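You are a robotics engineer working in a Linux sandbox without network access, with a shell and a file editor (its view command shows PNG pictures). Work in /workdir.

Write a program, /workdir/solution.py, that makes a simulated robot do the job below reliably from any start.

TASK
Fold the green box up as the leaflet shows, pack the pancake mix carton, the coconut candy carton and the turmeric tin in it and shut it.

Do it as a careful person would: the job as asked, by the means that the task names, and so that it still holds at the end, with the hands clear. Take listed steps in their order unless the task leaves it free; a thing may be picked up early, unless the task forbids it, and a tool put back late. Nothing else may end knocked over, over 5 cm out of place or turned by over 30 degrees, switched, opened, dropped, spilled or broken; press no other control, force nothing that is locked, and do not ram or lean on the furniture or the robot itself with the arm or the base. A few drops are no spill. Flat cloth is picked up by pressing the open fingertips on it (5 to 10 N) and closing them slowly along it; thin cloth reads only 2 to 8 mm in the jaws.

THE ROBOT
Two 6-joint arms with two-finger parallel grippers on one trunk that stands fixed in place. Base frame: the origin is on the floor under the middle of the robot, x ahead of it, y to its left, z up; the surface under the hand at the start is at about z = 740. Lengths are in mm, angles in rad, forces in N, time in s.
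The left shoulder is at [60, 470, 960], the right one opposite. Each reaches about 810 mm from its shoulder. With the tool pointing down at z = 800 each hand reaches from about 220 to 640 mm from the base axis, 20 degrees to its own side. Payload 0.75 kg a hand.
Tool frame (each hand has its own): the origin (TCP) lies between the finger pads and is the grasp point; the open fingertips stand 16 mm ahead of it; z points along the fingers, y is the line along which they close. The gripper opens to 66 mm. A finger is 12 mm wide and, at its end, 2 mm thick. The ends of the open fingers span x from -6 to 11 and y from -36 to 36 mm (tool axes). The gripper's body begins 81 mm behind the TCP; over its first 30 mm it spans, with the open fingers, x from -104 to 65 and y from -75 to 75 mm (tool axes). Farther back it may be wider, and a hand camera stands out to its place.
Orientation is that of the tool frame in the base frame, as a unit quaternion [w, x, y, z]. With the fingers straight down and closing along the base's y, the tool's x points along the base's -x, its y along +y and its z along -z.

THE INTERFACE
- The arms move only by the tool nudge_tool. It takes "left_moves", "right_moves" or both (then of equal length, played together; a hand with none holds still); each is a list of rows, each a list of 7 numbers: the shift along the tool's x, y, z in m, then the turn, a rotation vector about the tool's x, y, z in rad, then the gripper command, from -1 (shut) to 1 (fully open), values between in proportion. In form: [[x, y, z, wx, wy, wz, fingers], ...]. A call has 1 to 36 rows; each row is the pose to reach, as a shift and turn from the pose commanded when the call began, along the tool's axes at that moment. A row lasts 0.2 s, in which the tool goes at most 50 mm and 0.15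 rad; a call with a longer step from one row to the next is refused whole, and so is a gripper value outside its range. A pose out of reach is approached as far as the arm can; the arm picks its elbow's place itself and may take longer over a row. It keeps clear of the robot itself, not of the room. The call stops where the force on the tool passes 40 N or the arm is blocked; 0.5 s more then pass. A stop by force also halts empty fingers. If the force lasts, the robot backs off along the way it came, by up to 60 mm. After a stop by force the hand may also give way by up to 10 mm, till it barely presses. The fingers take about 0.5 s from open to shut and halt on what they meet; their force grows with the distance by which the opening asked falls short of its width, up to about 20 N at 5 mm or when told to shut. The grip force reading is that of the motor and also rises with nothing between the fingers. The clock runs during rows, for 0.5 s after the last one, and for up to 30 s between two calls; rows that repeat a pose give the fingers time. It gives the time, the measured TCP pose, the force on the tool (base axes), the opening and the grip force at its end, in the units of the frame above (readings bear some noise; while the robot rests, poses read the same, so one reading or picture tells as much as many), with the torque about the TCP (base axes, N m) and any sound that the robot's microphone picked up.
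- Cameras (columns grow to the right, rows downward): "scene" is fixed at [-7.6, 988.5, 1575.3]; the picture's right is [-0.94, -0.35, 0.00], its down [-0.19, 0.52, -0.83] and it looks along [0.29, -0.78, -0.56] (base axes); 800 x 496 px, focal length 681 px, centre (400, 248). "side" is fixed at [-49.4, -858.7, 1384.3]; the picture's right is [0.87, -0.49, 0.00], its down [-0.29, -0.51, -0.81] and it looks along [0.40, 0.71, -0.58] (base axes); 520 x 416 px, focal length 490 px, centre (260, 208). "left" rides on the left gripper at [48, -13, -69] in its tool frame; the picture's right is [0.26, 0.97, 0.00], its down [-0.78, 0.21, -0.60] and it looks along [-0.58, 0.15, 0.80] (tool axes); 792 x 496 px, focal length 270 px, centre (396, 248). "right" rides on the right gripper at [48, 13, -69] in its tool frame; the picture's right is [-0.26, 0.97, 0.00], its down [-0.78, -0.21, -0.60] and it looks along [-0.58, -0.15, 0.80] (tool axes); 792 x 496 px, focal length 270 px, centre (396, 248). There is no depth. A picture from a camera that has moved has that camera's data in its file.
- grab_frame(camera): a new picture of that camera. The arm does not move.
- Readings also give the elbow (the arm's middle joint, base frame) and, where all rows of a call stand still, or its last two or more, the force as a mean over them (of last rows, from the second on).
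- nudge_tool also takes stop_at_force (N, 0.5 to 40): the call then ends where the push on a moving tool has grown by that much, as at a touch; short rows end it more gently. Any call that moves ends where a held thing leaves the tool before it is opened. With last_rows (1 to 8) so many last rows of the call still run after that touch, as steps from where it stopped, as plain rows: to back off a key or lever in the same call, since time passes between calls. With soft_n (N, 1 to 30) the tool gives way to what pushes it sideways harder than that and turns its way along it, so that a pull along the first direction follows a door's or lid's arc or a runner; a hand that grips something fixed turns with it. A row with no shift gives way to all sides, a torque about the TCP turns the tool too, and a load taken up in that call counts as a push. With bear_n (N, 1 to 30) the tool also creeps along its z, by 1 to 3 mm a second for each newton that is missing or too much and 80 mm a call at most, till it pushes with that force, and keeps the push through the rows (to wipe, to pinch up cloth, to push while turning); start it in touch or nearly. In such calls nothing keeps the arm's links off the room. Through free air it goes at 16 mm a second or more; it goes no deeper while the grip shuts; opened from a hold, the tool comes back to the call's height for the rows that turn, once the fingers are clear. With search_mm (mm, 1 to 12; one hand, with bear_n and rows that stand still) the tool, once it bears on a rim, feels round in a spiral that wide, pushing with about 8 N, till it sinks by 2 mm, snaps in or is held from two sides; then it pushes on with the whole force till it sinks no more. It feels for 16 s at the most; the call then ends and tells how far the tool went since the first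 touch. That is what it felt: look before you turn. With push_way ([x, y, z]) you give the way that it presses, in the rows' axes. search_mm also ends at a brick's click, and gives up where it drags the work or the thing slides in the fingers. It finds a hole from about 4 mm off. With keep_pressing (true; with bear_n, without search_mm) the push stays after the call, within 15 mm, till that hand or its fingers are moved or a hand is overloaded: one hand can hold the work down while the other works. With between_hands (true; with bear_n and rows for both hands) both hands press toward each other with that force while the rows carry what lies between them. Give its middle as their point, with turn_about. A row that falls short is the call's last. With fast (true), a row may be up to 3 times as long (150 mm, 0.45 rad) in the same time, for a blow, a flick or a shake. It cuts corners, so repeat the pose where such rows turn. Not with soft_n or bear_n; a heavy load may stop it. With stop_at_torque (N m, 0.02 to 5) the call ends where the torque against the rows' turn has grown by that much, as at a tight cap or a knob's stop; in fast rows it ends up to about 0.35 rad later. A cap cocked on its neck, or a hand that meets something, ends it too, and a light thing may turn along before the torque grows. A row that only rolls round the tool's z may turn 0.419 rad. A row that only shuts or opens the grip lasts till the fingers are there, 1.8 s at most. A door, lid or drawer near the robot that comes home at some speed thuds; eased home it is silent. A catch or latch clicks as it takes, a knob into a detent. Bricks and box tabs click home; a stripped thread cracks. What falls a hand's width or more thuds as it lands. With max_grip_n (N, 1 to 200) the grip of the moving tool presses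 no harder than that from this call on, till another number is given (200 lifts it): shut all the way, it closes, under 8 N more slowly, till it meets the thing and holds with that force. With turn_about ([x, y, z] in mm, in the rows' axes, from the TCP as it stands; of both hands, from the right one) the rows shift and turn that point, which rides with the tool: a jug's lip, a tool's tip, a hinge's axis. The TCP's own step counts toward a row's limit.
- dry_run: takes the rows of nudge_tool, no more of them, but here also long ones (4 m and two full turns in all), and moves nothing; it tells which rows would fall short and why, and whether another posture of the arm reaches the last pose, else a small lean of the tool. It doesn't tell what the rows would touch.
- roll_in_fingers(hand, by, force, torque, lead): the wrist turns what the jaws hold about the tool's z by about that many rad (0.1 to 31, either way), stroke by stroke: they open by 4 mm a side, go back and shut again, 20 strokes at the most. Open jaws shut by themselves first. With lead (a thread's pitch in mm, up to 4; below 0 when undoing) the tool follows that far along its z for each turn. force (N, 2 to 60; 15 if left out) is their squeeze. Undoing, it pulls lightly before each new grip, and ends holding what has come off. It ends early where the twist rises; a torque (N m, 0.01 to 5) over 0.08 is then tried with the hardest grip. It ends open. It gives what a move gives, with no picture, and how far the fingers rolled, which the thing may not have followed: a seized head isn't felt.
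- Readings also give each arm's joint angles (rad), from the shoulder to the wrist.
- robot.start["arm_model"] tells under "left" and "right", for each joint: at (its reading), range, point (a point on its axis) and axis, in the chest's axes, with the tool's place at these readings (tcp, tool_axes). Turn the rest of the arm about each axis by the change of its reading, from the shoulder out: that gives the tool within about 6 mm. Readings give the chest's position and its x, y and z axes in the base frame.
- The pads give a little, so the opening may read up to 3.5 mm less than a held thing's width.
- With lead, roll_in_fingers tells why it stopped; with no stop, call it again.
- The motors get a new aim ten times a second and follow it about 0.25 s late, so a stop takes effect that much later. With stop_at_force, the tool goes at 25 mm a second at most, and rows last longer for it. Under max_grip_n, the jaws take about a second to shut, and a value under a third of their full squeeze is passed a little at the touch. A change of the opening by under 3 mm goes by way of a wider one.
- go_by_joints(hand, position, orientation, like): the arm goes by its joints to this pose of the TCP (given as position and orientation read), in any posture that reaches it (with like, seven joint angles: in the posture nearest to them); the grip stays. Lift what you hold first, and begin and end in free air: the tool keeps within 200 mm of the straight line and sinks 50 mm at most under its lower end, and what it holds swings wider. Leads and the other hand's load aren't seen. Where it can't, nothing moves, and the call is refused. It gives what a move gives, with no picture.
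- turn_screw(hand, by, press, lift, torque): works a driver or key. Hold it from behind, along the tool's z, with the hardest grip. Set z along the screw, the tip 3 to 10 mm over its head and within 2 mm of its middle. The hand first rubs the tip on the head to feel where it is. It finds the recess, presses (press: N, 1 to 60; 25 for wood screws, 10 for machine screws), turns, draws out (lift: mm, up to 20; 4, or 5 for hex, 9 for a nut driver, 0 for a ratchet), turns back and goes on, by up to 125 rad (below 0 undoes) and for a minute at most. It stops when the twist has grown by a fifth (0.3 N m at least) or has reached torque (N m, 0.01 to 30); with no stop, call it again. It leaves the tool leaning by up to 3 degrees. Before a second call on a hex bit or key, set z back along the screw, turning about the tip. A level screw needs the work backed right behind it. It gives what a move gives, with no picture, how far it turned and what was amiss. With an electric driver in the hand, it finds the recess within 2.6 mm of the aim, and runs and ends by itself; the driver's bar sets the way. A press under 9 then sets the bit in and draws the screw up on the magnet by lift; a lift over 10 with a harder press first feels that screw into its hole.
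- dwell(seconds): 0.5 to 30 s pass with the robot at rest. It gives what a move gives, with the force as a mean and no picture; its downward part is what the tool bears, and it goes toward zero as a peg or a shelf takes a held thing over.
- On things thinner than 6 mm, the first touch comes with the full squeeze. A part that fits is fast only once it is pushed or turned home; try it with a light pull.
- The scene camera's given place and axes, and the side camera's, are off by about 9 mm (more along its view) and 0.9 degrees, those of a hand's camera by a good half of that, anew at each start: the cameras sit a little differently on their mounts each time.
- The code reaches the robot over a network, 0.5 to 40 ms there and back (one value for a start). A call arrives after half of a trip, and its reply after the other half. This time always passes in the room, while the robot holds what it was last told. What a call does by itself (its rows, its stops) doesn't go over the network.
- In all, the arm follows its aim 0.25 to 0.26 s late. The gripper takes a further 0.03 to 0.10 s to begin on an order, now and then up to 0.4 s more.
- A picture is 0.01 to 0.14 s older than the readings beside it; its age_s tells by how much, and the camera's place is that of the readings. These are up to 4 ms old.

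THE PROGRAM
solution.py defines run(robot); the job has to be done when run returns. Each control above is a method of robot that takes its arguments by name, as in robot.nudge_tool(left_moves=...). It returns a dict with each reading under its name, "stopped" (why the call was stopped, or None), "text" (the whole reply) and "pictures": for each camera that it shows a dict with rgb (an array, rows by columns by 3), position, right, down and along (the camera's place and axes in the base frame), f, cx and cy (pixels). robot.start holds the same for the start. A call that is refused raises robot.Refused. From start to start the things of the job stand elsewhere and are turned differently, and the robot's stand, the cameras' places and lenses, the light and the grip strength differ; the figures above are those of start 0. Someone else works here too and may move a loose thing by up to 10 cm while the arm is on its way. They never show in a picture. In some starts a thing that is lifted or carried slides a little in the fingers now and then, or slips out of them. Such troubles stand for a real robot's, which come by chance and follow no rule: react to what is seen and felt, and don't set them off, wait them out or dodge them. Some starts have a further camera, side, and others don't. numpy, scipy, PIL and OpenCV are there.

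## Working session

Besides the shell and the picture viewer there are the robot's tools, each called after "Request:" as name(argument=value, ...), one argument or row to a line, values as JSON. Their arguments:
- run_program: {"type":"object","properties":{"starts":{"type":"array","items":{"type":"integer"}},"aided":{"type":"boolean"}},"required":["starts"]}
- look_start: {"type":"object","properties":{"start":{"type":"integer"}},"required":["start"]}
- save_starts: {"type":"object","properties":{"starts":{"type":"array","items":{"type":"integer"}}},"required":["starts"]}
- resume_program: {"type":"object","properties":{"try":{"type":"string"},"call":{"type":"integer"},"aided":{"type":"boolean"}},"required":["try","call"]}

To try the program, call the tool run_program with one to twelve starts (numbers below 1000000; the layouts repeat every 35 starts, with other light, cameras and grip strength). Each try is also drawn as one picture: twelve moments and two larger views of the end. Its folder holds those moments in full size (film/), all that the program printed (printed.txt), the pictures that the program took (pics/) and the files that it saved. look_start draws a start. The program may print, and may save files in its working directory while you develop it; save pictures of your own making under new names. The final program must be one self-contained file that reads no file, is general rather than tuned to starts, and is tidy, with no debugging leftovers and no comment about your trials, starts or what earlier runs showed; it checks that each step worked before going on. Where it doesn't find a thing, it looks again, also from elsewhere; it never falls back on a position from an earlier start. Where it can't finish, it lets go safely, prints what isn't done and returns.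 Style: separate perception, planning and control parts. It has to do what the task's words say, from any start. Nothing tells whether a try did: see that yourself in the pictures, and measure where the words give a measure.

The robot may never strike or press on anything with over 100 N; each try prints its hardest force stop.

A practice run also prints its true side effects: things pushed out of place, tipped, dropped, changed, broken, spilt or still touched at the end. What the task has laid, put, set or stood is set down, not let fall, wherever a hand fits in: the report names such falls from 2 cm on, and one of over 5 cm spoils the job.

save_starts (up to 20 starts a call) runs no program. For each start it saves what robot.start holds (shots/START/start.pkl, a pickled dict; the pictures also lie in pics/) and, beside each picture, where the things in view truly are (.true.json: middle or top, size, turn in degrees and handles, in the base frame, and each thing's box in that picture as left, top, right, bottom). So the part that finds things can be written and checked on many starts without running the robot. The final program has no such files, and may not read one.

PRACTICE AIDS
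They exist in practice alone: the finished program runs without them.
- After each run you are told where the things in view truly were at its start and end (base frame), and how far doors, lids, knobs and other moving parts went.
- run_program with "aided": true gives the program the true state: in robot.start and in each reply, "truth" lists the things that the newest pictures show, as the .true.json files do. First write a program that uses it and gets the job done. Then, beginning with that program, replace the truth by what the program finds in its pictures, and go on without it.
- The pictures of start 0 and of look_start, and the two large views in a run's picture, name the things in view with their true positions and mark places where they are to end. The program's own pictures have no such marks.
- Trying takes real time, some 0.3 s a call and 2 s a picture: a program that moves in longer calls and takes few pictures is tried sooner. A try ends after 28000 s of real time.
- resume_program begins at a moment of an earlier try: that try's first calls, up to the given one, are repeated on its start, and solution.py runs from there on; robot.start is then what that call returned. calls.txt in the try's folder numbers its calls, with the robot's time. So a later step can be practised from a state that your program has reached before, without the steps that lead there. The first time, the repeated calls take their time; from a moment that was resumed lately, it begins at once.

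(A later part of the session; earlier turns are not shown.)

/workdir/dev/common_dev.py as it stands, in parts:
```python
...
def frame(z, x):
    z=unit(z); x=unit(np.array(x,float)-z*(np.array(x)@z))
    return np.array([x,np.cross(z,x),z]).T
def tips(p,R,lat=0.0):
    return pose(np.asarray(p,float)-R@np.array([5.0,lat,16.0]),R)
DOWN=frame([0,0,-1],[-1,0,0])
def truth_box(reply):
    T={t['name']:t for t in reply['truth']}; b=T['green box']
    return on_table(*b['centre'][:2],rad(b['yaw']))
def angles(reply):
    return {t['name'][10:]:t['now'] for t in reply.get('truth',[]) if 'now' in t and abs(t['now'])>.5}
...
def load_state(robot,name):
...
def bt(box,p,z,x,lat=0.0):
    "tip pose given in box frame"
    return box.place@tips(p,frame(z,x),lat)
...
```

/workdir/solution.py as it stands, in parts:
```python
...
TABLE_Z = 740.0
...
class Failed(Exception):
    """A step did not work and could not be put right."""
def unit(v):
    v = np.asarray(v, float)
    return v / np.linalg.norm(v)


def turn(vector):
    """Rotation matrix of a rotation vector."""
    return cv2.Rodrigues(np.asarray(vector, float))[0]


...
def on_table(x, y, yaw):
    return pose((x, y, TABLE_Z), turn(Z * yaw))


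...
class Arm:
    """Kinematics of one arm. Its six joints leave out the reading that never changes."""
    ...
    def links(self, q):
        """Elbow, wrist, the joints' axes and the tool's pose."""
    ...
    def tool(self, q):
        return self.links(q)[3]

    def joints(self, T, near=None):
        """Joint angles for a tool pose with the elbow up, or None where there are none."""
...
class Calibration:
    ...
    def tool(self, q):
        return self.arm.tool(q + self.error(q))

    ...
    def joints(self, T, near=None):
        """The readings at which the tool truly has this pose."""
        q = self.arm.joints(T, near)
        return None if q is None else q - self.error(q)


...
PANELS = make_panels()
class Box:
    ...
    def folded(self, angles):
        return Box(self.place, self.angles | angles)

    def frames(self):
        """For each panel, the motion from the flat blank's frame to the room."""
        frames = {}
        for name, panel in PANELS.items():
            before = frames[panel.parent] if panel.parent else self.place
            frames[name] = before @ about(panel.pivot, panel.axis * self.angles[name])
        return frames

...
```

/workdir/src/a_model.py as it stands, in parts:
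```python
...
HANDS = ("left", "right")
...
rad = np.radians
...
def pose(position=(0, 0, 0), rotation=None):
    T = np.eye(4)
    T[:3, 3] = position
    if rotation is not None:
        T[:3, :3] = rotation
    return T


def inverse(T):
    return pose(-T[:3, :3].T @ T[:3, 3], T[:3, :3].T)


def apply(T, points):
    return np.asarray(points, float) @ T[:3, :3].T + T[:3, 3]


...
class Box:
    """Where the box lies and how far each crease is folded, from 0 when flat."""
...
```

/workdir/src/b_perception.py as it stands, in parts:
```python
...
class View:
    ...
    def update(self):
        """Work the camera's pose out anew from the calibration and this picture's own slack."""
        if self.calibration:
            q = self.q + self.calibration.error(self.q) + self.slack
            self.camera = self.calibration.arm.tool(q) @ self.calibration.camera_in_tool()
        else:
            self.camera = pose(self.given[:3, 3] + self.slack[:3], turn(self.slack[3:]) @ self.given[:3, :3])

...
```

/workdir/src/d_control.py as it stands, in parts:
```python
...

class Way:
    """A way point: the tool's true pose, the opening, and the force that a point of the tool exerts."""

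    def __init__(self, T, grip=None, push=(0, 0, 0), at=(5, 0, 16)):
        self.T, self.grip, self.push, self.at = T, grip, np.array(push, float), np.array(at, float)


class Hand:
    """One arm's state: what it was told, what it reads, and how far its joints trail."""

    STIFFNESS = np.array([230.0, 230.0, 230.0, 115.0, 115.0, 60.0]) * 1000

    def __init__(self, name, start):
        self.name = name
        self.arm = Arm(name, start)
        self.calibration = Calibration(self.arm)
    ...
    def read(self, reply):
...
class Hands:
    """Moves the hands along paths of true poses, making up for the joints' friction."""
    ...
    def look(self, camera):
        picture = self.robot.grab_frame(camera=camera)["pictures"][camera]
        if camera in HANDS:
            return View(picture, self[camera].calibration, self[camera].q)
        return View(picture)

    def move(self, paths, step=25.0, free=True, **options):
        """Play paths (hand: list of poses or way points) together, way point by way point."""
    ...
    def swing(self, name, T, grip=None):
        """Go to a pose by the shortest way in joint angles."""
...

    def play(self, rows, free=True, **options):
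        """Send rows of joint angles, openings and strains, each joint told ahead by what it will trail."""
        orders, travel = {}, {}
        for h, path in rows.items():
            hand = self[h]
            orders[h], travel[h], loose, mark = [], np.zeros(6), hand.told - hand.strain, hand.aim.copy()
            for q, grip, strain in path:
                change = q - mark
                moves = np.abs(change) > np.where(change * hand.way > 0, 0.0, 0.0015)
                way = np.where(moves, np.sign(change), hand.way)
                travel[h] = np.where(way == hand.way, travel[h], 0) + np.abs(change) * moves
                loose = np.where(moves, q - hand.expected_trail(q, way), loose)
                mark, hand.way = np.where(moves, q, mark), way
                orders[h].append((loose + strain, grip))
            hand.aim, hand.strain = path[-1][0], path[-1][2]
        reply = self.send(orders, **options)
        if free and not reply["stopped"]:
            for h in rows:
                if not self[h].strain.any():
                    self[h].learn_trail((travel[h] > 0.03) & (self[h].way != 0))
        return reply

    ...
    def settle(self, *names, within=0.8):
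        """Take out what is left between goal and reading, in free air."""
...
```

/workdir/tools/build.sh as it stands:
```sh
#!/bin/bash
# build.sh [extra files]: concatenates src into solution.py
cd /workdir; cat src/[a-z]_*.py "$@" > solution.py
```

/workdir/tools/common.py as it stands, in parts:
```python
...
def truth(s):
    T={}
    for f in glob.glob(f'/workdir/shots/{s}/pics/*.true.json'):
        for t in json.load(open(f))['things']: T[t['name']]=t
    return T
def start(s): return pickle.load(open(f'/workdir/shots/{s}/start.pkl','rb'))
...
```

```bash
cd /workdir; mkdir -p tmp/st; cat >> dev/common_dev.py <<'E'
def _key(r): return '/workdir/tmp/st/%.2f_%.1f_%.1f.pkl'%(r['t'],r['left_position'][0],r['right_position'][1])
_send=Hands.send
def _saving_send(self,*a,**k):
    r=_send(self,*a,**k)
    pickle.dump({h:{k:v for k,v in vars(self[h]).items() if k not in('arm','calibration')}|dict(values=self[h].calibration.values) for h in HANDS},open(_key(r),'wb'))
    return r
Hands.send=_saving_send
def resume(robot,fallback='cal12'):
    H,box=load_state(robot,fallback)
    if os.path.exists(_key(robot.start)):
        d=pickle.load(open(_key(robot.start),'rb'))
        for h in HANDS:
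            v=dict(d[h]); H[h].calibration.values=v.pop('values'); vars(H[h]).update(v)
    else:
        print('resync'); g=H['left']; g.read(robot.start); g.told=g.aim=g.q; g.way=np.zeros(6)
    H.reply=robot.start
    return H,Box(truth_box(robot.start))
E
cat > dev/e5.py <<'E'
def run(robot):
    H,box=resume(robot)
    y=-45; xl=[0,-1,0]
    sg=np.sign(frame([0,0,-1],xl)[0,1])
    def P(b,z,w,x,grip=None,f=0):
        zl=[-np.sin(rad(b)),0,-np.cos(rad(b))]
        return Way(bt(box,[x,y,z],zl,xl,-sg*w/2),grip,(0,0,-f),(5,-sg*w/2,16))
    def rep(t):
        T=inverse(box.place)@H['left'].pose; W=H['left'].width
        b=[x for x in H.reply['truth'] if x['name']=='green box']
        print(t,np.round(apply(T,[5,-sg*W/2,16]),1),np.round(apply(T,[5,sg*W/2,16]),1),W,H.reply['left_gripper_force'],H['left'].force,angles(H.reply),b and b[0]['centre'][:2])
    def leave():
        T=H['left'].pose; w=H['left'].width
        H.move({'left':[Way(T,None,(0,0,-3)),Way(pose((0,0,6))@T),Way(pose((0,0,25))@T,66),P(0,70,66,81)]},step=10,free=False); rep('left')
    H.move({'left':[Way(pose((0,0,30))@H['left'].pose,66),P(0,80,66,81)]}); H.look('left')
    f=22
    for k in range(3):
        th=rad(angles(H.reply).get('right side',0)); edge=91.5+53.4*np.cos(th)+1.45*np.sin(th)
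        x=edge+3-66
        H.move({'left':[P(2,50,66,x,66),P(2,12,66,x,66)]}); H.settle('left')
        H.move({'left':[P(2,3,66,x),P(2,3,66,x,f=8),P(2,3,66,x,f=15)]},step=6,free=False); rep('down')
        H.move({'left':[P(2,3,61,x,0,17),P(2,3,60,x,0,20),P(2,3,59,x,0,f)]},free=False,max_grip_n=15); rep('shut')
        for b in (-8,-16,-24,-32,-40):
            w=H['left'].width
            H.move({'left':[P(b,3,w,x,None,f)]},step=4,free=False); rep(b)
            if H['left'].width<35 or angles(H.reply).get('right side',0)>70: break
        leave()
        box=Box(truth_box(H.reply))
        if angles(H.reply).get('right side',0)>50: break
E
tools/build.sh dev/common_dev.py dev/e5.py
```

```text
(no output)
```

Request:
resume_program(
  try="runs/013_start12",
  call=55,
  aided=true,
)

```text
start 12: the program ran to its end; ended at 136 s after 33 calls; force stops 2, the hardest at 60 N; side effects: none; picture: runs/015_start12/film.png
truly, at the start (base frame, mm): green box middle [459.0, 78.0, 741.0], turned -175.0 degrees; pancake mix carton middle [408.0, -432.0, 752.0], turned -172.0 degrees; green box inside top [459.0, 76.0, 743.0], turned -175.0 degrees; coconut candy carton middle [631.0, 349.0, 750.0], turned -27.0 degrees; turmeric tin middle [300.0, 374.0, 751.0], turned -114.0 degrees; green box right back ear middle [353.0, -55.0, 741.0], turned to 0.0 degrees (shut 90.0, open 0.0); green box right lid wing middle [374.0, -176.0, 741.0], turned to 0.0 degrees (shut 90.0, open 0.0); green box back wall middle [470.0, -45.0, 741.0], turned to -0.0 degrees (shut 90.0, open 0.0); green box right front ear middle [330.0, 189.0, 741.0], turned to -0.0 degrees (shut 90.0, open 0.0); green box right side middle [341.0, 67.0, 741.0], turned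 to 0.0 degrees (shut 90.0, open 0.0); green box lid middle [481.0, -162.0, 741.0], turned to 0.0 degrees (shut 90.0, open 0.0); green box inner wall middle [441.0, 260.0, 741.0], turned to -0.0 degrees (shut 90.0, open 0.0); green box wall top middle [444.0, 230.0, 741.0], turned to -0.0 degrees (shut 90.0, open 0.0); green box front wall middle [447.0, 201.0, 741.0], turned to -0.0 degrees (shut 90.0, open 0.0); green box lid flap middle [492.0, -275.0, 741.0], turned to 0.0 degrees (shut 90.0, open 0.0); green box left back ear middle [588.0, -33.0, 741.0], turned to 0.0 degrees (shut 90.0, open 0.0)
truly, at the end (base frame, mm): green box middle [476.0, 78.0, 742.0], turned -176.0 degrees; pancake mix carton middle [408.0, -432.0, 752.0], turned -172.0 degrees; coconut candy carton middle [631.0, 349.0, 750.0], turned -27.0 degrees; turmeric tin middle [300.0, 374.0, 751.0], turned -114.0 degrees; green box right side middle [363.0, 70.0, 757.0], turned to 35.9 degrees (shut 90.0, open 0.0); green box right front ear middle [354.0, 192.0, 757.0], turned to 0.0 degrees (shut 90.0, open 0.0); green box front wall middle [467.0, 200.0, 741.0], turned to 0.0 degrees (shut 90.0, open 0.0); green box right back ear middle [372.0, -53.0, 757.0], turned to 0.3 degrees (shut 90.0, open 0.0); green box inner wall middle [463.0, 260.0, 741.0], turned to 0.0 degrees (shut 90.0, open 0.0); green box back wall middle [484.0, -45.0, 742.0], turned to -0.0 degrees (shut 90.0, open 0.0); green box left side middle [593.0, 86.0, 742.0], turned to 0.6 degrees (shut 90.0, open 0.0); green box left front ear middle [585.0, 208.0, 742.0], turned to 0.2 degrees (shut 90.0, open 0.0); green box right lid wing middle [385.0, -174.0, 742.0], turned to 0.4 degrees (shut 90.0, open 0.0);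 green box left back ear middle [602.0, -36.0, 742.0], turned to 0.3 degrees (shut 90.0, open 0.0); green box lid middle [492.0, -163.0, 741.0], turned to 0.0 degrees (shut 90.0, open 0.0); green box lid flap middle [500.0, -276.0, 741.0], turned to -0.0 degrees (shut 90.0, open 0.0)
truly, parts that move: green box right back ear turns from 90 (shut) to 0 (open) degrees: 0 at the start, 0 to 0.5 on the way, 0.3 at the end; green box right lid wing turns from 90 (shut) to 0 (open) degrees: 0 at the start, 0 to 0.4 on the way, 0.4 at the end; green box back wall turns from 90 (shut) to 0 (open) degrees: -0 at the start, -0.2 to 0.1 on the way, -0 at the end; green box right front ear turns from 90 (shut) to 0 (open) degrees: -0 at the start, -0 to -0 on the way, 0 at the end; green box right side turns from 90 (shut) to 0 (open) degrees: 0 at the start, 0 to 71.8 on the way, 35.9 at the end; green box lid turns from 90 (shut) to 0 (open) degrees: 0 at the start, -0.1 to 0.2 on the way, 0 at the end; green box inner wall turns from 90 (shut) to 0 (open) degrees: -0 at the start, -0 to -0 on the way, 0 at the end; green box wall top turns from 90 (shut) to 0 (open) degrees: -0 at the start, -0 to -0 on the way, 0 at the end
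resync
down [ 81.3 -43.6   3.9] [147.  -44.1   1.3] 65.8 0.0 [-0.4  2.  20. ] {'right side': 5.5} [455.0, 76.0]
shut [ 82.4 -44.3   4. ] [138.9 -45.    1.8] 56.5 13.0 [-1.4 -1.  22.9] {'right side': 5.7} [454.0, 76.0]
-8 [ 82.6 -44.3   4. ] [138.1 -44.9  11.7] 56.0 15.3 [-2.4 -0.1 22.6] {'right side': 16.8} [454.0, 76.0]
-16 [ 87.7 -44.1   3.9] [136.1 -44.6  18.2] 50.5 15.3 [-5.5  1.2 23.8] {'right side': 24.5} [454.0, 76.0]
-24 [ 87.7 -44.1   4.3] [133.3 -44.5  25.2] 50.2 14.6 [-8.8  4.6 26.8] {'right side': 32.5} [454.0, 76.0]
-32 [ 87.5 -43.9   4.4] [129.6 -44.3  31.1] 49.9 13.9 [-8.3  5.4 26. ] {'right side': 40.5} [454.0, 76.0]
-40 [ 87.  -43.8   4.7] [124.8 -44.1  37.3] 49.9 13.0 [-8.4  5.3 27.3] {'right side': 48.8} [454.0, 76.0]
left [ 80.1 -46.1  71.1] [145.9 -46.1  70.9] 65.8 0.0 [ 2.5 -2.9 -1. ] {'right side': 20.7} [457.0, 76.0]
down [ 80.6 -46.2   4. ] [146.4 -46.4   1.6] 65.8 0.1 [ 0.4  1.4 26. ] {'right side': 20.7} [457.0, 76.0]
shut [ 81.1 -46.3   3.7] [138.8 -46.6   1.7] 57.7 13.2 [-2.4 -0.6 29. ] {'right side': 20.9} [456.0, 76.0]
-8 [ 81.2 -46.3   4. ] [136.9 -46.6  12. ] 56.3 12.2 [-4.4  1.8 24.9] {'right side': 33.5} [456.0, 76.0]
-16 [ 88.6 -46.3   4.2] [132.6 -46.6  17.1] 45.8 9.0 [-7.1  5.  25.7] {'right side': 39.8, 'front wall': 0.8} [459.0, 76.0]
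-24 [ 87.3 -45.6   4.4] [128.6 -45.7  23.6] 45.5 15.2 [-11.4   7.7  30.3] {'right side': 48.5, 'front wall': 0.8} [460.0, 76.0]
-32 [ 86.9 -45.2   4.8] [124.7 -45.4  29.5] 45.2 14.2 [-10.8   7.5  28.2] {'right side': 56.9, 'front wall': 0.8} [461.0, 76.0]
-40 [ 86.2 -44.9   5. ] [119.8 -45.2  34.4] 44.7 12.6 [-13.    9.2  29.4] {'right side': 65.5, 'front wall': 0.8} [461.0, 76.0]
left [ 80.8 -46.3  70.8] [146.9 -46.1  70.6] 66.1 0.0 [ 3.  -2.6 -1.7] {'right side': 32.2, 'left side': 0.6} [463.0, 76.0]
down [ 76.4 -45.3   3.8] [142.2 -45.9   1.4] 65.8 0.1 [-0.2 -0.4 27.6] {'right side': 32.2, 'left side': 0.6} [463.0, 75.0]
shut [ 78.  -45.7   4. ] [128.5 -46.2   2. ] 50.5 6.5 [ 1.2  0.1 24. ] {'right side': 39.4, 'left side': 0.6} [462.0, 76.0]
-8 [ 79.3 -46.5   4.1] [111.3 -46.8   8.2] 32.2 5.5 [ 2.  -0.7 20.3] {'right side': 71.8, 'left side': 0.6} [462.0, 76.0]
left [ 81.1 -46.1  70. ] [147.2 -46.2  69.7] 66.1 0.1 [ 2.8 -4.2 -0.8] {'right side': 35.9, 'left side': 0.6} [476.0, 78.0]
```

```bash
cd /workdir
cat > src/c_planning.py <<'E'

# =====================================================================================
# PLANNING
# =====================================================================================

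OPEN = 66.0


class Way:
    """A way point: the tool's true pose, the opening, and the force that a point of the tool exerts."""

    def __init__(self, T, grip=None, push=(0, 0, 0), at=(5, 0, 16)):
        self.T, self.grip, self.push, self.at = T, grip, np.array(push, float), np.array(at, float)


class Stance:
    """A hand that works in the plane across a crease, with its fingers closing in that plane.

    Places are given outward from the crease and upward. A tilt turns the hand in the sense of the
    fold; the lean along the crease and the side that the camera is on stay fixed.
    """

    INNER, MIDDLE, OUTER = -1, 0, 1

    def __init__(self, box, name, along, lean, flip):
        panel = PANELS[name]
        axes = np.array([panel.outward, -panel.axis, Z]).T
        self.frame = box.frames()[panel.parent] @ pose(panel.pivot - along * panel.axis, axes)
        self.flip = flip
        self.rotation = turn(X * lean) @ np.array([flip * Y, flip * X, -Z]).T
        self.corner = 5.75 - 4.75 * np.sign(np.round(self.rotation[2, 0], 2))

    def tip(self, finger, width):
        return np.array([self.corner, self.flip * finger * width / 2, 16.0])

    def way(self, finger, out, up, tilt, width, press=0.0, grip=None):
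        R, tip = turn(-Y * rad(tilt)) @ self.rotation, self.tip(finger, width)
        return Way(self.frame @ pose((out, 0, up) - R @ tip, R), width if grip is None else grip, -press * Z, tip)

    def place(self, T, finger, width):
        """Where a fingertip is, outward and upward, for a tool pose."""
        return apply(inverse(self.frame) @ T, self.tip(finger, width))[[0, 2]]


def effort(arm, poses):
    """How awkward some poses are for an arm: near full reach, a straight wrist or a joint's end."""
    total, q = 0.0, None
    for T in poses:
        q = arm.joints(T, q)
        if q is None:
            return np.inf
        span = np.linalg.norm(arm.links(q)[1] - arm.shoulder)
        margin = np.minimum(q - arm.limits[:, 0], arm.limits[:, 1] - q).min()
        total = max(total, max(span - 560, 0) / 20 + max(0.4 - abs(q[4]), 0) * 10 + max(0.3 - margin, 0) * 10)
    return total


def choose_stance(arm, box, name, along, samples, leans=(0, 10, 20, 30)):
    """The handiest stance in which the arm reaches the sample ways."""
    options = []
    for lean in sorted({s * rad(a) for a in leans for s in (1, -1)}):
        for flip in (1, -1):
            stance = Stance(box, name, along, lean, flip)
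            cost = effort(arm, [stance.way(*sample).T for sample in samples])
            options.append((cost + 3 * abs(lean) + stance.rotation[2, 0], stance))
    cost, stance = min(options, key=lambda option: option[0])
    if not np.isfinite(cost):
        raise Failed(f"the {name} is out of reach")
    return stance
E
python3 - <<'E'
s=open('/workdir/src/d_control.py').read()
a=s.index('class Way:'); b=s.index('class Hand:')
s=s[:a]+s[b:]
s=s.replace('''    def play(self''','''    def go(self, name, way, height=130.0):
        """Go to a way point over the things on the table."""
        hand = self[name]
        way = way if isinstance(way, Way) else Way(way)
        over = [pose(Z * max(TABLE_Z + height - T[2, 3], 0)) @ T for T in (hand.goal, way.T)]
        self.move({name: [over[0]]})
        self.swing(name, over[1], way.grip)
        self.move({name: [way]})

    def play(self''')
open('/workdir/src/d_control.py','w').write(s)
E
cat > dev/e6.py <<'E'
TN={'near side':'right side','far side':'left side','near wing':'right lid wing','far wing':'left lid wing','flap':'lid flap','inner':'inner wall','top':'wall top','front':'front wall','back':'back wall','lid':'lid',
 'near front ear':'right front ear','far front ear':'left front ear','near back ear':'right back ear','far back ear':'left back ear'}
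_known={}
def true_box(H,look=False):
    r=H.robot.grab_frame(camera='scene') if look else H.reply
    for t in r['truth']: _known[t['name']]=t
    b=_known['green box']
    return Box(on_table(*b['centre'][:2],rad(b['yaw'])),{n:rad(_known['green box '+t]['now']) for n,t in TN.items() if 'green box '+t in _known})
LEN={'near side':53.4,'far side':53.4,'near wing':42,'far wing':42,'flap':44.5,'inner':51}
def flatten(H,h,name,along,rounds=4,final=165):
    hand=H[h]; L=LEN[name]; I,M,O=-1,0,1
    box=true_box(H)
    flat=lambda: true_box(H).folded({'top':0,'front':0,'lid':0,'back':0})
    S0=choose_stance(hand.arm,flat(),name,along,[(O,L+4,0,-3,66),(I,-5,1,40,55),(M,-18,18,45,0),(O,-35,12,10,66),(O,L+4,110,0,66)])
    lean=np.arctan2(S0.rotation[1,2],-S0.rotation[2,2]); flip=S0.flip
    print('==',name,h,'lean',round(np.degrees(lean)),flip)
    def rep(t):
        b=true_box(H); w=hand.width
        print(t,np.round(S.place(hand.pose,I,w),1),np.round(S.place(hand.pose,O,w),1),'w',w,'G',H.reply[h+'_gripper_force'],'F',np.round(hand.force),'ang',np.round(np.degrees([b.angles[name]]+([b.angles['top']] if name=='inner' else [])),1),np.round(apply(inverse(S.frame)@Stance(flat(),name,along,0,1).frame,[0,0,0])[:2]))
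    for k in range(rounds):
        S=Stance(flat(),name,along,lean,flip)
        th=true_box(H).angles[name]+(true_box(H).angles['top'] if name=='inner' else 0)
        out=L*np.cos(th)+1.45*np.sin(th)+3.5; u=out-66
        if k==0: H.go(h,S.way(I,u,70,-3,66)); H.look(h)
        H.move({h:[S.way(I,u,60,-3,66),S.way(I,u,10,-3,66)]}); H.settle(h)
        H.move({h:[S.way(M,u+33,0,-3.2,66),S.way(M,u+33,0,-3.2,66,8),S.way(M,u+33,0,-3.2,66,15)]},step=6,free=False)
        z=S.place(hand.pose,I,66)[1]
        if th>rad(28): break
        H.move({h:[S.way(M,u+31,z-1.5,-3,62,17,40),S.way(M,u+30,z-1.5,-3,60,20,40),S.way(M,u+30,z-1.5,-3,60,22,40)]},free=False,max_grip_n=13); rep('shut')
        w=hand.width; u=S.place(hand.pose,I,w)[0]; ok=True
        for t,G in ((8,13),(18,11),(30,9),(42,7)):
            H.move({h:[S.way(I,u,z,t,w,22,w-12)]},step=4,free=False,max_grip_n=G)
            if hand.width<w-9: ok=False; break
        rep('tilt%d'%t)
        H.move({h:[S.way(I,u,z,t,hand.width,3,w),S.way(I,u,z+2,t/2,66),S.way(I,u-2,z+8,0,66),S.way(I,u-2,60,0,66)]},step=10,free=False,max_grip_n=200); rep('off')
    else: return
    # close
    w=out-u
    H.move({h:[S.way(I,u,z,0,w-4,18),S.way(I,u,z,8,w-12,18),S.way(I,u,z,10,w-22,18),S.way(I,u,z,5,26,14),S.way(I,-5,z+4,0,10),S.way(M,0,25,0,8)]},step=3,free=False,max_grip_n=200); rep('closed')
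    r=25
    arc=lambda a,r,t,f,w,p=0,g=None,off=0: S.way(f,r*np.cos(rad(a))+off*np.sin(rad(a)),r*np.sin(rad(a))-off*np.cos(rad(a)),t,w,p,g)
    H.move({h:[S.way(M,0,r,0,0)]*2+[arc(90+t,r,t,M,0,4) for t in (10,20,30,40)]},step=6,free=False); rep('turned')
    H.move({h:[arc(134,r,34,O,12,8,off=1.5),arc(140,r,22,O,30,10,off=1.5),arc(150,r,10,O,50,12,off=1.5)]},step=6,free=False); rep('roll')
    H.move({h:[arc(final,r,0,O,50,14,off=1.5)]},step=4,free=False); rep('press')
    H.move({h:[arc(140,r,0,O,60,off=3),arc(110,r+6,0,O,66,off=4),S.way(O,15,45,0,66),S.way(O,20,90,0,66)]},step=10,free=False); rep('done')
def run(robot):
    H,box=resume(robot)
    true_box(H,True)
    flatten(H,'left','near side',-20)
    flatten(H,'left','far side',40)
    H.go('left',pose([300,400,980],DOWN))
    flatten(H,'right','flap',0)
    flatten(H,'right','near wing',10)
E
tools/build.sh dev/common_dev.py dev/e6.py; python3 -c "
import solution as s,pickle,numpy as np
st=pickle.load(open('shots/0/start.pkl','rb'))
b=s.Box(s.on_table(459,78,s.rad(-175)))
for n,a in (('near side',-20),('far side',40),('near wing',10),('flap',0)):
    S=s.Stance(b,n,a,0,1); print(n,S.frame[:3,3],np.linalg.det(S.rotation),np.linalg.det(S.frame[:3,:3]))
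"
```

```text
near side [366.10507027  89.9491435  741.45      ] 1.0 0.9999999999999996
far side [546.66558517 125.82253839 741.45      ] 1.0 0.9999999999999996
near wing [ 394.2071527  -179.62741884  741.45      ] 1.0 0.9999999999999996
flap [ 487.97928446 -253.23473712  741.45      ] 1.0 0.9999999999999996
```

Request:
resume_program(
  try="runs/007_start12",
  call=32,
  aided=true,
)

```text
start 12: the program ran to its end; ended at 282 s after 159 calls; force stops 6, the hardest at 44 N; side effects: none; picture: runs/016_start12/film.png
truly, at the start (base frame, mm): green box middle [459.0, 78.0, 741.0], turned -175.0 degrees; pancake mix carton middle [408.0, -432.0, 752.0], turned -172.0 degrees; green box inside top [459.0, 76.0, 743.0], turned -175.0 degrees; coconut candy carton middle [631.0, 349.0, 750.0], turned -27.0 degrees; turmeric tin middle [300.0, 374.0, 751.0], turned -114.0 degrees; green box right back ear middle [353.0, -55.0, 741.0], turned to 0.0 degrees (shut 90.0, open 0.0); green box right lid wing middle [374.0, -176.0, 741.0], turned to 0.0 degrees (shut 90.0, open 0.0); green box back wall middle [470.0, -45.0, 741.0], turned to -0.0 degrees (shut 90.0, open 0.0); green box right front ear middle [330.0, 189.0, 741.0], turned to -0.0 degrees (shut 90.0, open 0.0); green box right side middle [341.0, 67.0, 741.0], turned to 0.0 degrees (shut 90.0, open 0.0); green box lid middle [481.0, -162.0, 741.0], turned to 0.0 degrees (shut 90.0, open 0.0); green box inner wall middle [441.0, 260.0, 741.0], turned to -0.0 degrees (shut 90.0, open 0.0); green box wall top middle [444.0, 230.0, 741.0], turned to -0.0 degrees (shut 90.0, open 0.0); green box front wall middle [447.0, 201.0, 741.0], turned to -0.0 degrees (shut 90.0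, open 0.0); green box lid flap middle [492.0, -275.0, 741.0], turned to 0.0 degrees (shut 90.0, open 0.0); green box left back ear middle [588.0, -33.0, 741.0], turned to 0.0 degrees (shut 90.0, open 0.0)
truly, at the end (base frame, mm): green box middle [409.0, 142.0, 742.0], turned -158.0 degrees; pancake mix carton middle [408.0, -432.0, 752.0], turned -172.0 degrees; green box inside top [410.0, 141.0, 743.0], turned -158.0 degrees; coconut candy carton middle [631.0, 349.0, 750.0], turned -27.0 degrees; turmeric tin middle [300.0, 374.0, 751.0], turned -114.0 degrees; green box right lid wing middle [402.0, -125.0, 742.0], turned to 0.7 degrees (shut 90.0, open 0.0); green box lid middle [501.0, -81.0, 741.0], turned to 0.1 degrees (shut 90.0, open 0.0); green box right back ear middle [347.0, -16.0, 742.0], turned to 0.4 degrees (shut 90.0, open 0.0); green box lid flap middle [543.0, -184.0, 751.0], turned to 26.9 degrees (shut 90.0, open 0.0); green box back wall middle [456.0, 28.0, 742.0], turned to -0.1 degrees (shut 90.0, open 0.0); green box left lid wing middle [602.0, -43.0, 742.0], turned to 0.3 degrees (shut 90.0, open 0.0); green box inner wall middle [340.0, 311.0, 742.0], turned to 0.0 degrees (shut 90.0, open 0.0); green box right side middle [300.0, 98.0, 742.0], turned to 0.3 degrees (shut 90.0, open 0.0); green box wall top middle [351.0, 284.0, 741.0], turned to 0.0 degrees (shut 90.0, open 0.0); green box left back ear middle [565.0, 74.0, 742.0], turned to 0.4 degrees (shut 90.0, open 0.0); green box front wall middle [362.0, 257.0, 742.0], turned to 0.0 degrees (shut 90.0, open 0.0)
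truly, parts that move: green box right back ear turns from 90 (shut) to 0 (open) degrees: 0 at the start, 0 to 1.4 on the way, 0.4 at the end; green box right lid wing turns from 90 (shut) to 0 (open) degrees: 0 at the start, -0.3 to 11.2 on the way, 0.7 at the end; green box back wall turns from 90 (shut) to 0 (open) degrees: -0 at the start, -0.1 to 0.2 on the way, -0.1 at the end; green box right front ear turns from 90 (shut) to 0 (open) degrees: -0 at the start, -0 to -0 on the way, -0 at the end; green box right side turns from 90 (shut) to 0 (open) degrees: 0 at the start, 0 to 10.6 on the way, 0.3 at the end; green box lid turns from 90 (shut) to 0 (open) degrees: 0 at the start, -0.2 to 0.1 on the way, 0.1 at the end; green box inner wall turns from 90 (shut) to 0 (open) degrees: -0 at the start, -0 to -0 on the way, 0 at the end; green box wall top turns from 90 (shut) to 0 (open) degrees: -0 at the start, -0 to -0 on the way, 0 at the end
[ 8. -0. 12.] ang [0.1] [-7.  3.]
tilt18 [-2.2  1.7] [33.3 12.6] w 37.1 G 0.1 F [ 5. -1. 13.] ang [0.] [-9.  5.]
off [-4.3 65.5] [61.8 65.9] w 66.1 G 0.0 F [ 1.  1. -2.] ang [0.2] [-18.   2.]
== flap right lean 10 -1
shut [-8.1  2.6] [38.8  0.2] w 47.0 G 2.2 F [ 2. -3. 13.] ang [-0.1] [-6. -1.]
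tilt8 [-3.4  0.1] [30.5  4.8] w 34.2 G 0.1 F [-4. -2. 22.] ang [0.1] [-8. -3.]
off [-15.6  53.6] [50.5 52.5] w 66.1 G 0.0 F [-1.  1. -2.] ang [0.5] [-24.   0.]
shut [-4.5  2. ] [39.3 -0.1] w 43.8 G 2.0 F [ 1. -4. 13.] ang [-0.2] [-6. -0.]
tilt8 [-1.2  0.4] [30.7  4.7] w 32.2 G 0.0 F [-3. -1. 20.] ang [0.1] [-10.  -7.]
off [-10.2  53.8] [55.9 53.5] w 66.1 G 0.2 F [-1.  0. -2.] ang [0.1] [-22.  -5.]
shut [-10.3   0.1] [43.9 -2.6] w 54.2 G 9.9 F [-2. -5. 25.] ang [0.2] [-2. -0.]
tilt42 [-1.3  1.6] [30.3 30.5] w 42.9 G 3.6 F [-4. -6. 22.] ang [46.4] [-3. -0.]
off [-15.5  54.5] [50.3 54.2] w 65.8 G 0.1 F [-1. -1. -2.] ang [19.4] [-16.   2.]
shut [-11.    0.3] [44.3 -2.3] w 55.4 G 11.1 F [-3. -8. 26.] ang [19.6] [ 2. -1.]
tilt30 [-6.7  1.2] [32.5 23.8] w 45.2 G 3.5 F [-7. -5. 25.] ang [61.5] [ 2. -1.]
stopped: stopped in row 2 (right hand): the force on the tool passed its limit at 44 N (the readings are from after the stop); the commanded pose is now the measured one []
off [-7.3  1.8] [41.6 31.3] w 57.1 G 0.1 F [-2. -1.  7.] ang [27.1] [1. 1.]
== near wing right lean -30 1
shut [-12.3   2.6] [38.6  0.7] w 51.0 G 2.3 F [-5. -7. 26.] ang [-0.3] [-5. -2.]
tilt8 [-3.2  0.6] [35.  6.] w 38.6 G 0.1 F [-1.  0. 16.] ang [0.1] [-2. -4.]
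stopped: stopped in row 2 (right hand): the force on the tool passed its limit at 40 N (the readings are from after the stop); the commanded pose is now the measured one []
off [-5.5  1.1] [39.3  7.7] w 45.2 G 0.1 F [0. 0. 2.] ang [0.2] [-8. -4.]
shut [-13.1   0.6] [38.5 -1.3] w 51.6 G 9.4 F [-6. -4. 22.] ang [0.1] [-7.  0.]
tilt18 [-5.6  0.8] [31.3 13.1] w 38.9 G 0.0 F [ 0.  1. 18.] ang [0.2] [-1. -1.]
off [-15.8  57.6] [50.3 57.9] w 66.1 G 0.1 F [-0.  0. -3.] ang [0.4] [-17.  -1.]
shut [-2.6  1.1] [38.6  0.5] w 41.2 G 4.2 F [-9. -9. 32.] ang [-0.3] [-2. -3.]
tilt8 [3.1 0.6] [32.7  4.6] w 29.9 G 1.4 F [ 1.  3. 17.] ang [0.1] [-1. -1.]
off [-4.9 58.2] [61.2 58.5] w 66.1 G 0.2 F [-1. -0. -2.] ang [0.6] [-15.  -1.]
shut [-7.   1.3] [38.5  0.5] w 45.5 G 3.2 F [-8. -8. 28.] ang [-0.3] [-2. -2.]
tilt8 [-0.6  0.6] [33.2  5.4] w 34.2 G 1.8 F [ 1.  2. 18.] ang [0.2] [-2. -2.]
off [-9.5 57.2] [56.3 57.8] w 65.8 G 0.1 F [-1.  1. -2.] ang [0.7] [-13.  -4.]
```

```bash
cd /workdir; head -32 runs/016_start12/printed.txt | cut -c1-150
```

```text
resync
== near side left lean 30 -1
shut [-2.2  1.3] [53.7 -1.2] w 56.0 G 11.0 F [-7. -1. 24.] ang [0.1] [2. 1.]
tilt18 [3.9 1.7] [44.8 14.6] w 42.9 G 0.1 F [ 1. -2. 21.] ang [0.2] [ 3. -1.]
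stopped: stopped in row 2 (left hand): the force on the tool passed its limit at 44 N (the readings are from after the stop); the commanded pose is no
off [3.3 2. ] [49.8 17.2] w 49.0 G 0.1 F [-2.  3.  7.] ang [0.4] [ 3. -1.]
shut [-1.1  1.4] [52.7 -1.1] w 53.9 G 5.4 F [-3. -1. 23.] ang [0.4] [-1.  2.]
tilt18 [5.8 1.5] [44.7 14.1] w 40.9 G 0.0 F [ 0.  1. 21.] ang [0.1] [ 4. -0.]
stopped: stopped in row 2 (left hand): the force on the tool passed its limit at 44 N (the readings are from after the stop); the commanded pose is no
off [4.  1.9] [50.5 17.4] w 49.0 G 0.1 F [2. 0. 6.] ang [0.2] [0. 2.]
stopped: stopped in row 3 (left hand): the force on the tool passed its limit at 40 N (the readings are from after the stop); the commanded pose is no
shut [-1.3  1.3] [54.1 -1.2] w 55.4 G 1.3 F [ 0. -1.  6.] ang [0.] [-3.  0.]
tilt8 [4.8 1.3] [47.6  7.2] w 43.2 G 0.2 F [ 2. -2. 21.] ang [0.] [-2.  0.]
off [-2.7 63.3] [63.1 63.3] w 65.8 G 0.1 F [ 0.  1. -2.] ang [0.1] [-10.   3.]
shut [-4.2  1.1] [54.4 -1.3] w 58.6 G 10.9 F [-4. -0. 25.] ang [0.2] [ 2. -0.]
tilt18 [2.7 1.9] [47.  15.7] w 46.4 G 0.0 F [ 2. -4. 20.] ang [0.1] [ 3. -1.]
stopped: stopped in row 2 (left hand): the force on the tool passed its limit at 44 N (the readings are from after the stop); the commanded pose is no
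off [1.9 2. ] [52.6 18.6] w 53.4 G 0.1 F [ 1. -1.  3.] ang [0.1] [ 2. -0.]
== far side left lean -30 1
shut [-5.5  1.5] [46.1 -1.1] w 51.6 G 6.5 F [10. -3. 12.] ang [0.1] [-7.  0.]
tilt18 [-5.1  1.5] [31.8 12.9] w 38.6 G 0.0 F [ 7. -3. 12.] ang [0.] [-12.   3.]
off [-5.7 64.9] [60.1 65. ] w 65.8 G 0.2 F [ 0. -0. -2.] ang [0.1] [-18.   1.]
shut [-3.8  1.6] [45.1 -1. ] w 49.0 G 7.9 F [ 9. -2. 12.] ang [0.1] [-8.  3.]
tilt18 [-3.   1.5] [33.3 12.7] w 38.0 G 0.2 F [-1.  2. 15.] ang [0.] [-11.   5.]
off [-5.4 64.9] [60.4 65.6] w 65.8 G 0.0 F [ 0. -1. -2.] ang [0.] [-16.   5.]
shut [-5.1  1.5] [44.8 -1.2] w 49.9 G 7.5 F [ 7. -2. 10.] ang [0.2] [-8.  2.]
tilt18 [-3.2  1.5] [32.  12.5] w 36.8 G 0.1 F [ 6. -3. 11.] ang [0.] [-10.   4.]
off [-6.3 65.1] [59.5 65.2] w 65.8 G 0.0 F [-0.  0. -2.] ang [0.] [-18.   4.]
shut [-4.2  1.4] [45.6 -1.2] w 49.9 G 7.9 F [ 8. -0. 12.] ang [0.1] [-7.  3.]
tilt18 [-2.2  1.7] [33.3 12.6] w 37.1 G 0.1 F [ 5. -1. 13.] ang [0.] [-9.  5.]
off [-4.3 65.5] [61.8 65.9] w 66.1 G 0.0 F [ 1.  1. -2.] ang [0.2] [-18.   2.]
== flap right lean 10 -1
```

```bash
cd /workdir; python3 - <<'E'
s=open('dev/e6.py').read()
a=s.index('LEN=')
open('dev/common_dev.py','a').write(s[:a])
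open('dev/e6.py','w').write(s[a:])
E
cat > dev/e7.py <<'E'
def pin(H,h,box,p,z,x,f=22,w=40):
    R=frame(z,x); P=lambda up,f=0: Way(box.place@tips([p[0],p[1],up],R),w,(0,0,-f))
    H.go(h,P(15)); H.move({h:[P(3),P(3,f/3),P(3,f*.66)]},step=6,free=False)
    for k in range(2):
        if H[h].force[2]<f-3: H.move({h:[P(3,f*.66+(f-H[h].force[2])*.8)]},free=False)
    print('pin',H[h].force)
def run(robot):
    H,box=resume(robot)
    true_box(H,True)
    pin(H,'right',box,(0,20),[0,-.45,-1],[0,-1,0],f=27)
    h='left'; hand=H[h]; first=True
    for al,down,roll,yaw in ((55,6,0,0),(55,16,0,0),(40,16,0,0),(25,16,0,0),(55,12,15,25),(40,12,20,30)):
        box=true_box(H)
        z=np.array([0,np.sin(rad(al)),-np.cos(rad(al))]); R=frame(z,[1,0,0])
        R=turn(Z*rad(yaw))@R@turn(Z*rad(roll))
        lat=-33*np.sign(R[2,1])
        c=min((np.array([x,lat,16]) for x in (1,10.5)),key=lambda p:(R@p)[2])
        def P(s,up,f=0,push=0): return Way(box.place@pose(np.array([0,-207.3+s,up])-R@c,R),66,box.place[:3,:3]@[0,push,-f],c)
        def rep(t):
            b=true_box(H); print(t,np.round(apply(inverse(b.place)@hand.pose,c)+[0,207.3,0],1),'F',np.round(hand.force@box.place[:3,:3]),np.round(np.degrees([b.angles[n] for n in('inner','top','front')]),1),np.round(b.place[:2,3]-box.place[:2,3]))
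        print('variant',al,down,roll,yaw)
        if first: H.go(h,P(-10,12)); H.look(h); first=False
        else: H.move({h:[P(-10,12)]})
        H.move({h:[P(-8,1),P(-7,1,down*.7),P(-3,1,down,down*.5),P(2,1,down,down*.8)]},step=4,free=False); rep('edge')
        H.move({h:[P(6,1,down,down*.8+5)]},step=2,free=False); rep('push')
        H.move({h:[P(10,1,down,down*.8+10)]},step=2,free=False); rep('more')
        H.move({h:[P(10,1,0,8),P(10,5,0,8)]},step=2,free=False); rep('rise')
        H.move({h:[P(-8,3),P(-12,12)]},step=6,free=False)
E
tools/build.sh dev/common_dev.py dev/e7.py
```

```text
(no output)
```

Request:
resume_program(
  try="runs/007_start12",
  call=32,
  aided=true,
)

```text
start 12: the program crashed; ended at 65 s after 3 calls; force stops 0; side effects: none; picture: runs/017_start12/film.png
truly, at the start (base frame, mm): green box middle [459.0, 78.0, 741.0], turned -175.0 degrees; pancake mix carton middle [408.0, -432.0, 752.0], turned -172.0 degrees; green box inside top [459.0, 76.0, 743.0], turned -175.0 degrees; coconut candy carton middle [631.0, 349.0, 750.0], turned -27.0 degrees; turmeric tin middle [300.0, 374.0, 751.0], turned -114.0 degrees; green box right back ear middle [353.0, -55.0, 741.0], turned to 0.0 degrees (shut 90.0, open 0.0); green box right lid wing middle [374.0, -176.0, 741.0], turned to 0.0 degrees (shut 90.0, open 0.0); green box back wall middle [470.0, -45.0, 741.0], turned to -0.0 degrees (shut 90.0, open 0.0); green box right front ear middle [330.0, 189.0, 741.0], turned to -0.0 degrees (shut 90.0, open 0.0); green box right side middle [341.0, 67.0, 741.0], turned to 0.0 degrees (shut 90.0, open 0.0); green box lid middle [481.0, -162.0, 741.0], turned to 0.0 degrees (shut 90.0, open 0.0); green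 box inner wall middle [441.0, 260.0, 741.0], turned to -0.0 degrees (shut 90.0, open 0.0); green box wall top middle [444.0, 230.0, 741.0], turned to -0.0 degrees (shut 90.0, open 0.0); green box front wall middle [447.0, 201.0, 741.0], turned to -0.0 degrees (shut 90.0, open 0.0); green box lid flap middle [492.0, -275.0, 741.0], turned to 0.0 degrees (shut 90.0, open 0.0); green box left back ear middle [588.0, -33.0, 741.0], turned to 0.0 degrees (shut 90.0, open 0.0)
truly, at the end (base frame, mm): green box middle [459.0, 78.0, 741.0], turned -175.0 degrees; pancake mix carton middle [408.0, -432.0, 752.0], turned -172.0 degrees; green box inside top [459.0, 76.0, 743.0], turned -175.0 degrees; coconut candy carton middle [631.0, 349.0, 750.0], turned -27.0 degrees; turmeric tin middle [300.0, 374.0, 751.0], turned -114.0 degrees; green box back wall middle [470.0, -45.0, 741.0], turned to -0.0 degrees (shut 90.0, open 0.0); green box right side middle [341.0, 67.0, 741.0], turned to 0.0 degrees (shut 90.0, open 0.0); green box left side middle [576.0, 89.0, 741.0], turned to 0.0 degrees (shut 90.0, open 0.0); green box right back ear middle [353.0, -55.0, 741.0], turned to 0.0 degrees (shut 90.0, open 0.0); green box front wall middle [447.0, 201.0, 741.0], turned to -0.0 degrees (shut 90.0, open 0.0); green box left back ear middle [588.0, -33.0, 741.0], turned to 0.0 degrees (shut 90.0, open 0.0); green box wall top middle [444.0, 230.0, 741.0], turned to -0.0 degrees (shut 90.0, open 0.0); green box right front ear middle [330.0, 189.0, 741.0], turned to -0.0 degrees (shut 90.0, open 0.0); green box left front ear middle [565.0, 211.0, 741.0], turned to -0.0 degrees (shut 90.0, open 0.0); green box inner wall middle [441.0, 260.0, 741.0], turned to -0.0 degrees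 (shut 90.0, open 0.0); green box lid middle [481.0, -162.0, 741.0], turned to 0.0 degrees (shut 90.0, open 0.0)
truly, parts that move: green box right back ear turns from 90 (shut) to 0 (open) degrees: 0 at the start, 0 to 0 on the way, 0 at the end; green box right lid wing turns from 90 (shut) to 0 (open) degrees: 0 at the start, 0 to 0 on the way, 0 at the end; green box back wall turns from 90 (shut) to 0 (open) degrees: -0 at the start, -0 to -0 on the way, -0 at the end; green box right front ear turns from 90 (shut) to 0 (open) degrees: -0 at the start, -0 to -0 on the way, -0 at the end; green box right side turns from 90 (shut) to 0 (open) degrees: 0 at the start, 0 to 0 on the way, 0 at the end; green box lid turns from 90 (shut) to 0 (open) degrees: 0 at the start, 0 to 0 on the way, 0 at the end; green box inner wall turns from 90 (shut) to 0 (open) degrees: -0 at the start, -0 to -0 on the way, -0 at the end; green box wall top turns from 90 (shut) to 0 (open) degrees: -0 at the start, -0 to -0 on the way, -0 at the end
resync
Traceback (most recent call last):
  File "solution.py", line 801, in run
    pin(H,'right',box,(0,20),[0,-.45,-1],[0,-1,0],f=27)
    ~~~^^^^^^^^^^^^^^^^^^^^^^^^^^^^^^^^^^^^^^^^^^^^^^^^
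  File "solution.py", line 794, in pin
    H.go(h,P(15)); H.move({h:[P(3),P(3,f/3),P(3,f*.66)]},step=6,free=False)
    ~~~~^^^^^^^^^
  File "solution.py", line 622, in go
    self.move({name: [way]})
    ~~~~~~~~~^^^^^^^^^^^^^^^
  File "solution.py", line 598, in move
    raise Failed(f"the {h} hand cannot reach {np.round(way.T[:3, 3])}")
<run_path>.Failed: the right hand cannot reach [462.  47. 768.]
```

```bash
cd /workdir; python3 - <<'E'
s=open('dev/common_dev.py').read()
s=s.replace("for h in HANDS},open(_key(r),'wb'))","for h in HANDS}|dict(reply={k:v for k,v in r.items() if k!='pictures'}),open(_key(r),'wb'))")
s=s.replace("    r=_send(self,*a,**k)\n","    r=_send(self,*a,**k)\n    if os.environ.get('MOCK'): return r\n")
s+='''
def toward(h,p,tilt):
    d=np.array([p[0]-60,p[1]-(470 if h=='left' else -470),0]); d=unit(d)
    return d*np.sin(rad(tilt))-Z*np.cos(rad(tilt)),d
def pin(H,h,box,p,tilt,f=22,w=40):
    q=apply(box.place,[p[0],p[1],0]); z,d=toward(h,q,tilt)
    R=frame(z,-Z-d); R=frame(z,d); P=lambda up,f=0: Way(pose(q+up*Z-R@[1,0,16],R),w,(0,0,-f),(1,0,16))
    H.go(h,P(15)); H.move({h:[P(3),P(3,f/3),P(3,f*.66)]},step=6,free=False); g=f*.66
    for k in range(2):
        if H[h].force[2]<f-3: g+=(f-H[h].force[2])*.8; H.move({h:[P(3,g)]},free=False)
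    print('pin',H[h].force)
'''
open('dev/common_dev.py','w').write(s)
s=open('dev/e7.py').read()
s=s[s.index('def run'):].replace("(0,20),[0,-.45,-1],[0,-1,0],f=27","(0,20),30,f=27")
open('dev/e7.py','w').write(s)
E
cat > tools/mock.py <<'E'
"""mock.py [run_dir call]: runs solution.py on an ideal robot to catch errors"""
import sys,os,pickle,glob,json,io,contextlib; os.environ['MOCK']='1'
sys.path.insert(0,'/workdir'); sys.path.insert(0,'/workdir/tools')
import numpy as np, solution as S, common
s0=common.start(0)
class Robot:
    class Refused(Exception): pass
    def __init__(s,start):
        s.start=start; s.arm={h:S.Arm(h,s0) for h in S.HANDS}; s.r=dict(start); s.t=0; s.calls=0
        s.q={h:np.array(start[h+'_joint angles'])[S.Arm.JOINTS] for h in S.HANDS}
    def nudge_tool(s,**k):
        s.calls+=1
        for h in S.HANDS:
            rows=k.get(h+'_moves')
            if not rows: continue
            T0=s.arm[h].tool(s.q[h]); n=len(rows)
            for r in rows:
                q=s.arm[h].joints(T0@S.pose(np.array(r[:3])*1000,S.turn(r[3:6])),s.q[h])
                if q is None: print('MOCK unreachable',h); continue
                s.q[h]=q
            s.r[h+'_joint angles']=list(np.insert(s.q[h],2,0)); s.r[h+'_position']=list(s.arm[h].tool(s.q[h])[:3,3]); s.r[h+'_grip_width']=(rows[-1][6]+1)*33
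        s.t+=n*.2+.5
        return dict(s.r,stopped=None,text='')
    def grab_frame(s,camera): s.calls+=1; return dict(pictures={camera:s0['pictures'][camera]},truth=s.r.get('truth',[]))
    def dwell(s,seconds): return dict(s.r,stopped=None,text='')
if len(sys.argv)>2:
    t=[l.split()[1] for l in open(sys.argv[1]+'/calls.txt') if l.split()[0]==sys.argv[2]][0]
    fs=[f for f in glob.glob('/workdir/tmp/st/*.pkl') if abs(float(os.path.basename(f).split('_')[0])-float(t))<.06]
    start=pickle.load(open(max(fs,key=os.path.getmtime),'rb'))['reply']
else:
    d=pickle.load(open('/workdir/tmp/state_cal12.pkl','rb')); start=dict(s0)
    for h in S.HANDS:
        q=d['hands'][h]['q']; start[h+'_joint angles']=list(np.insert(q,2,0)); start[h+'_position']=list(S.Arm(h,s0).tool(q)[:3,3])
    start['truth']=list(common.truth(12).values())
R=Robot(start); out=io.StringIO()
try:
    with contextlib.redirect_stdout(out): S.run(R)
finally:
    L=out.getvalue().split('\n'); print('\n'.join([l for l in L[:-4] if 'MOCK' in l][:8]+L[-4:])); print('mock time',round(R.t),'calls',R.calls)
E
tools/build.sh dev/common_dev.py dev/e7.py; python3 tools/mock.py
```

```text
resync

mock time 1 calls 2Traceback (most recent call last):
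  File "/workdir/tools/mock.py", line 37, in <module>
    with contextlib.redirect_stdout(out): S.run(R)
                                          ~~~~~^^^
  File "/workdir/solution.py", line 807, in run
    pin(H,'right',box,(0,20),30,f=27)
    ~~~^^^^^^^^^^^^^^^^^^^^^^^^^^^^^^
  File "/workdir/solution.py", line 800, in pin
    H.go(h,P(15)); H.move({h:[P(3),P(3,f/3),P(3,f*.66)]},step=6,free=False); g=f*.66
    ~~~~^^^^^^^^^
  File "/workdir/solution.py", line 621, in go
    self.swing(name, over[1], way.grip)
    ~~~~~~~~~~^^^^^^^^^^^^^^^^^^^^^^^^^
  File "/workdir/solution.py", line 609, in swing
    raise Failed(f"the {name} hand cannot reach {np.round(T[:3, 3])}")
solution.Failed: the right hand cannot reach [455.  51. 870.]
```

```bash
cd /workdir; sed -i 's/R=frame(z,-Z-d); R=frame(z,d); P=lambda up,f=0: Way(pose(q+up\*Z-R@\[1,0,16\],R),w,(0,0,-f),(1,0,16))/R=frame(z,-d); P=lambda up,f=0: Way(pose(q+up*Z-R@[10.5,0,16],R),w,(0,0,-f),(10.5,0,16))/' dev/common_dev.py; tools/build.sh dev/common_dev.py dev/e7.py; python3 tools/mock.py
```

```text
MOCK unreachable right
push [10.4 16.1 -5.8] F [-1.  0.  0.] [-0. -0. -0.] [0. 0.]
more [10.8 25.4 -3.4] F [-1.  0.  0.] [-0. -0. -0.] [0. 0.]
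rise [-2.3 20.4 14.8] F [-1.  0.  0.] [-0. -0. -0.] [0. 0.]

mock time 64 calls 46
```

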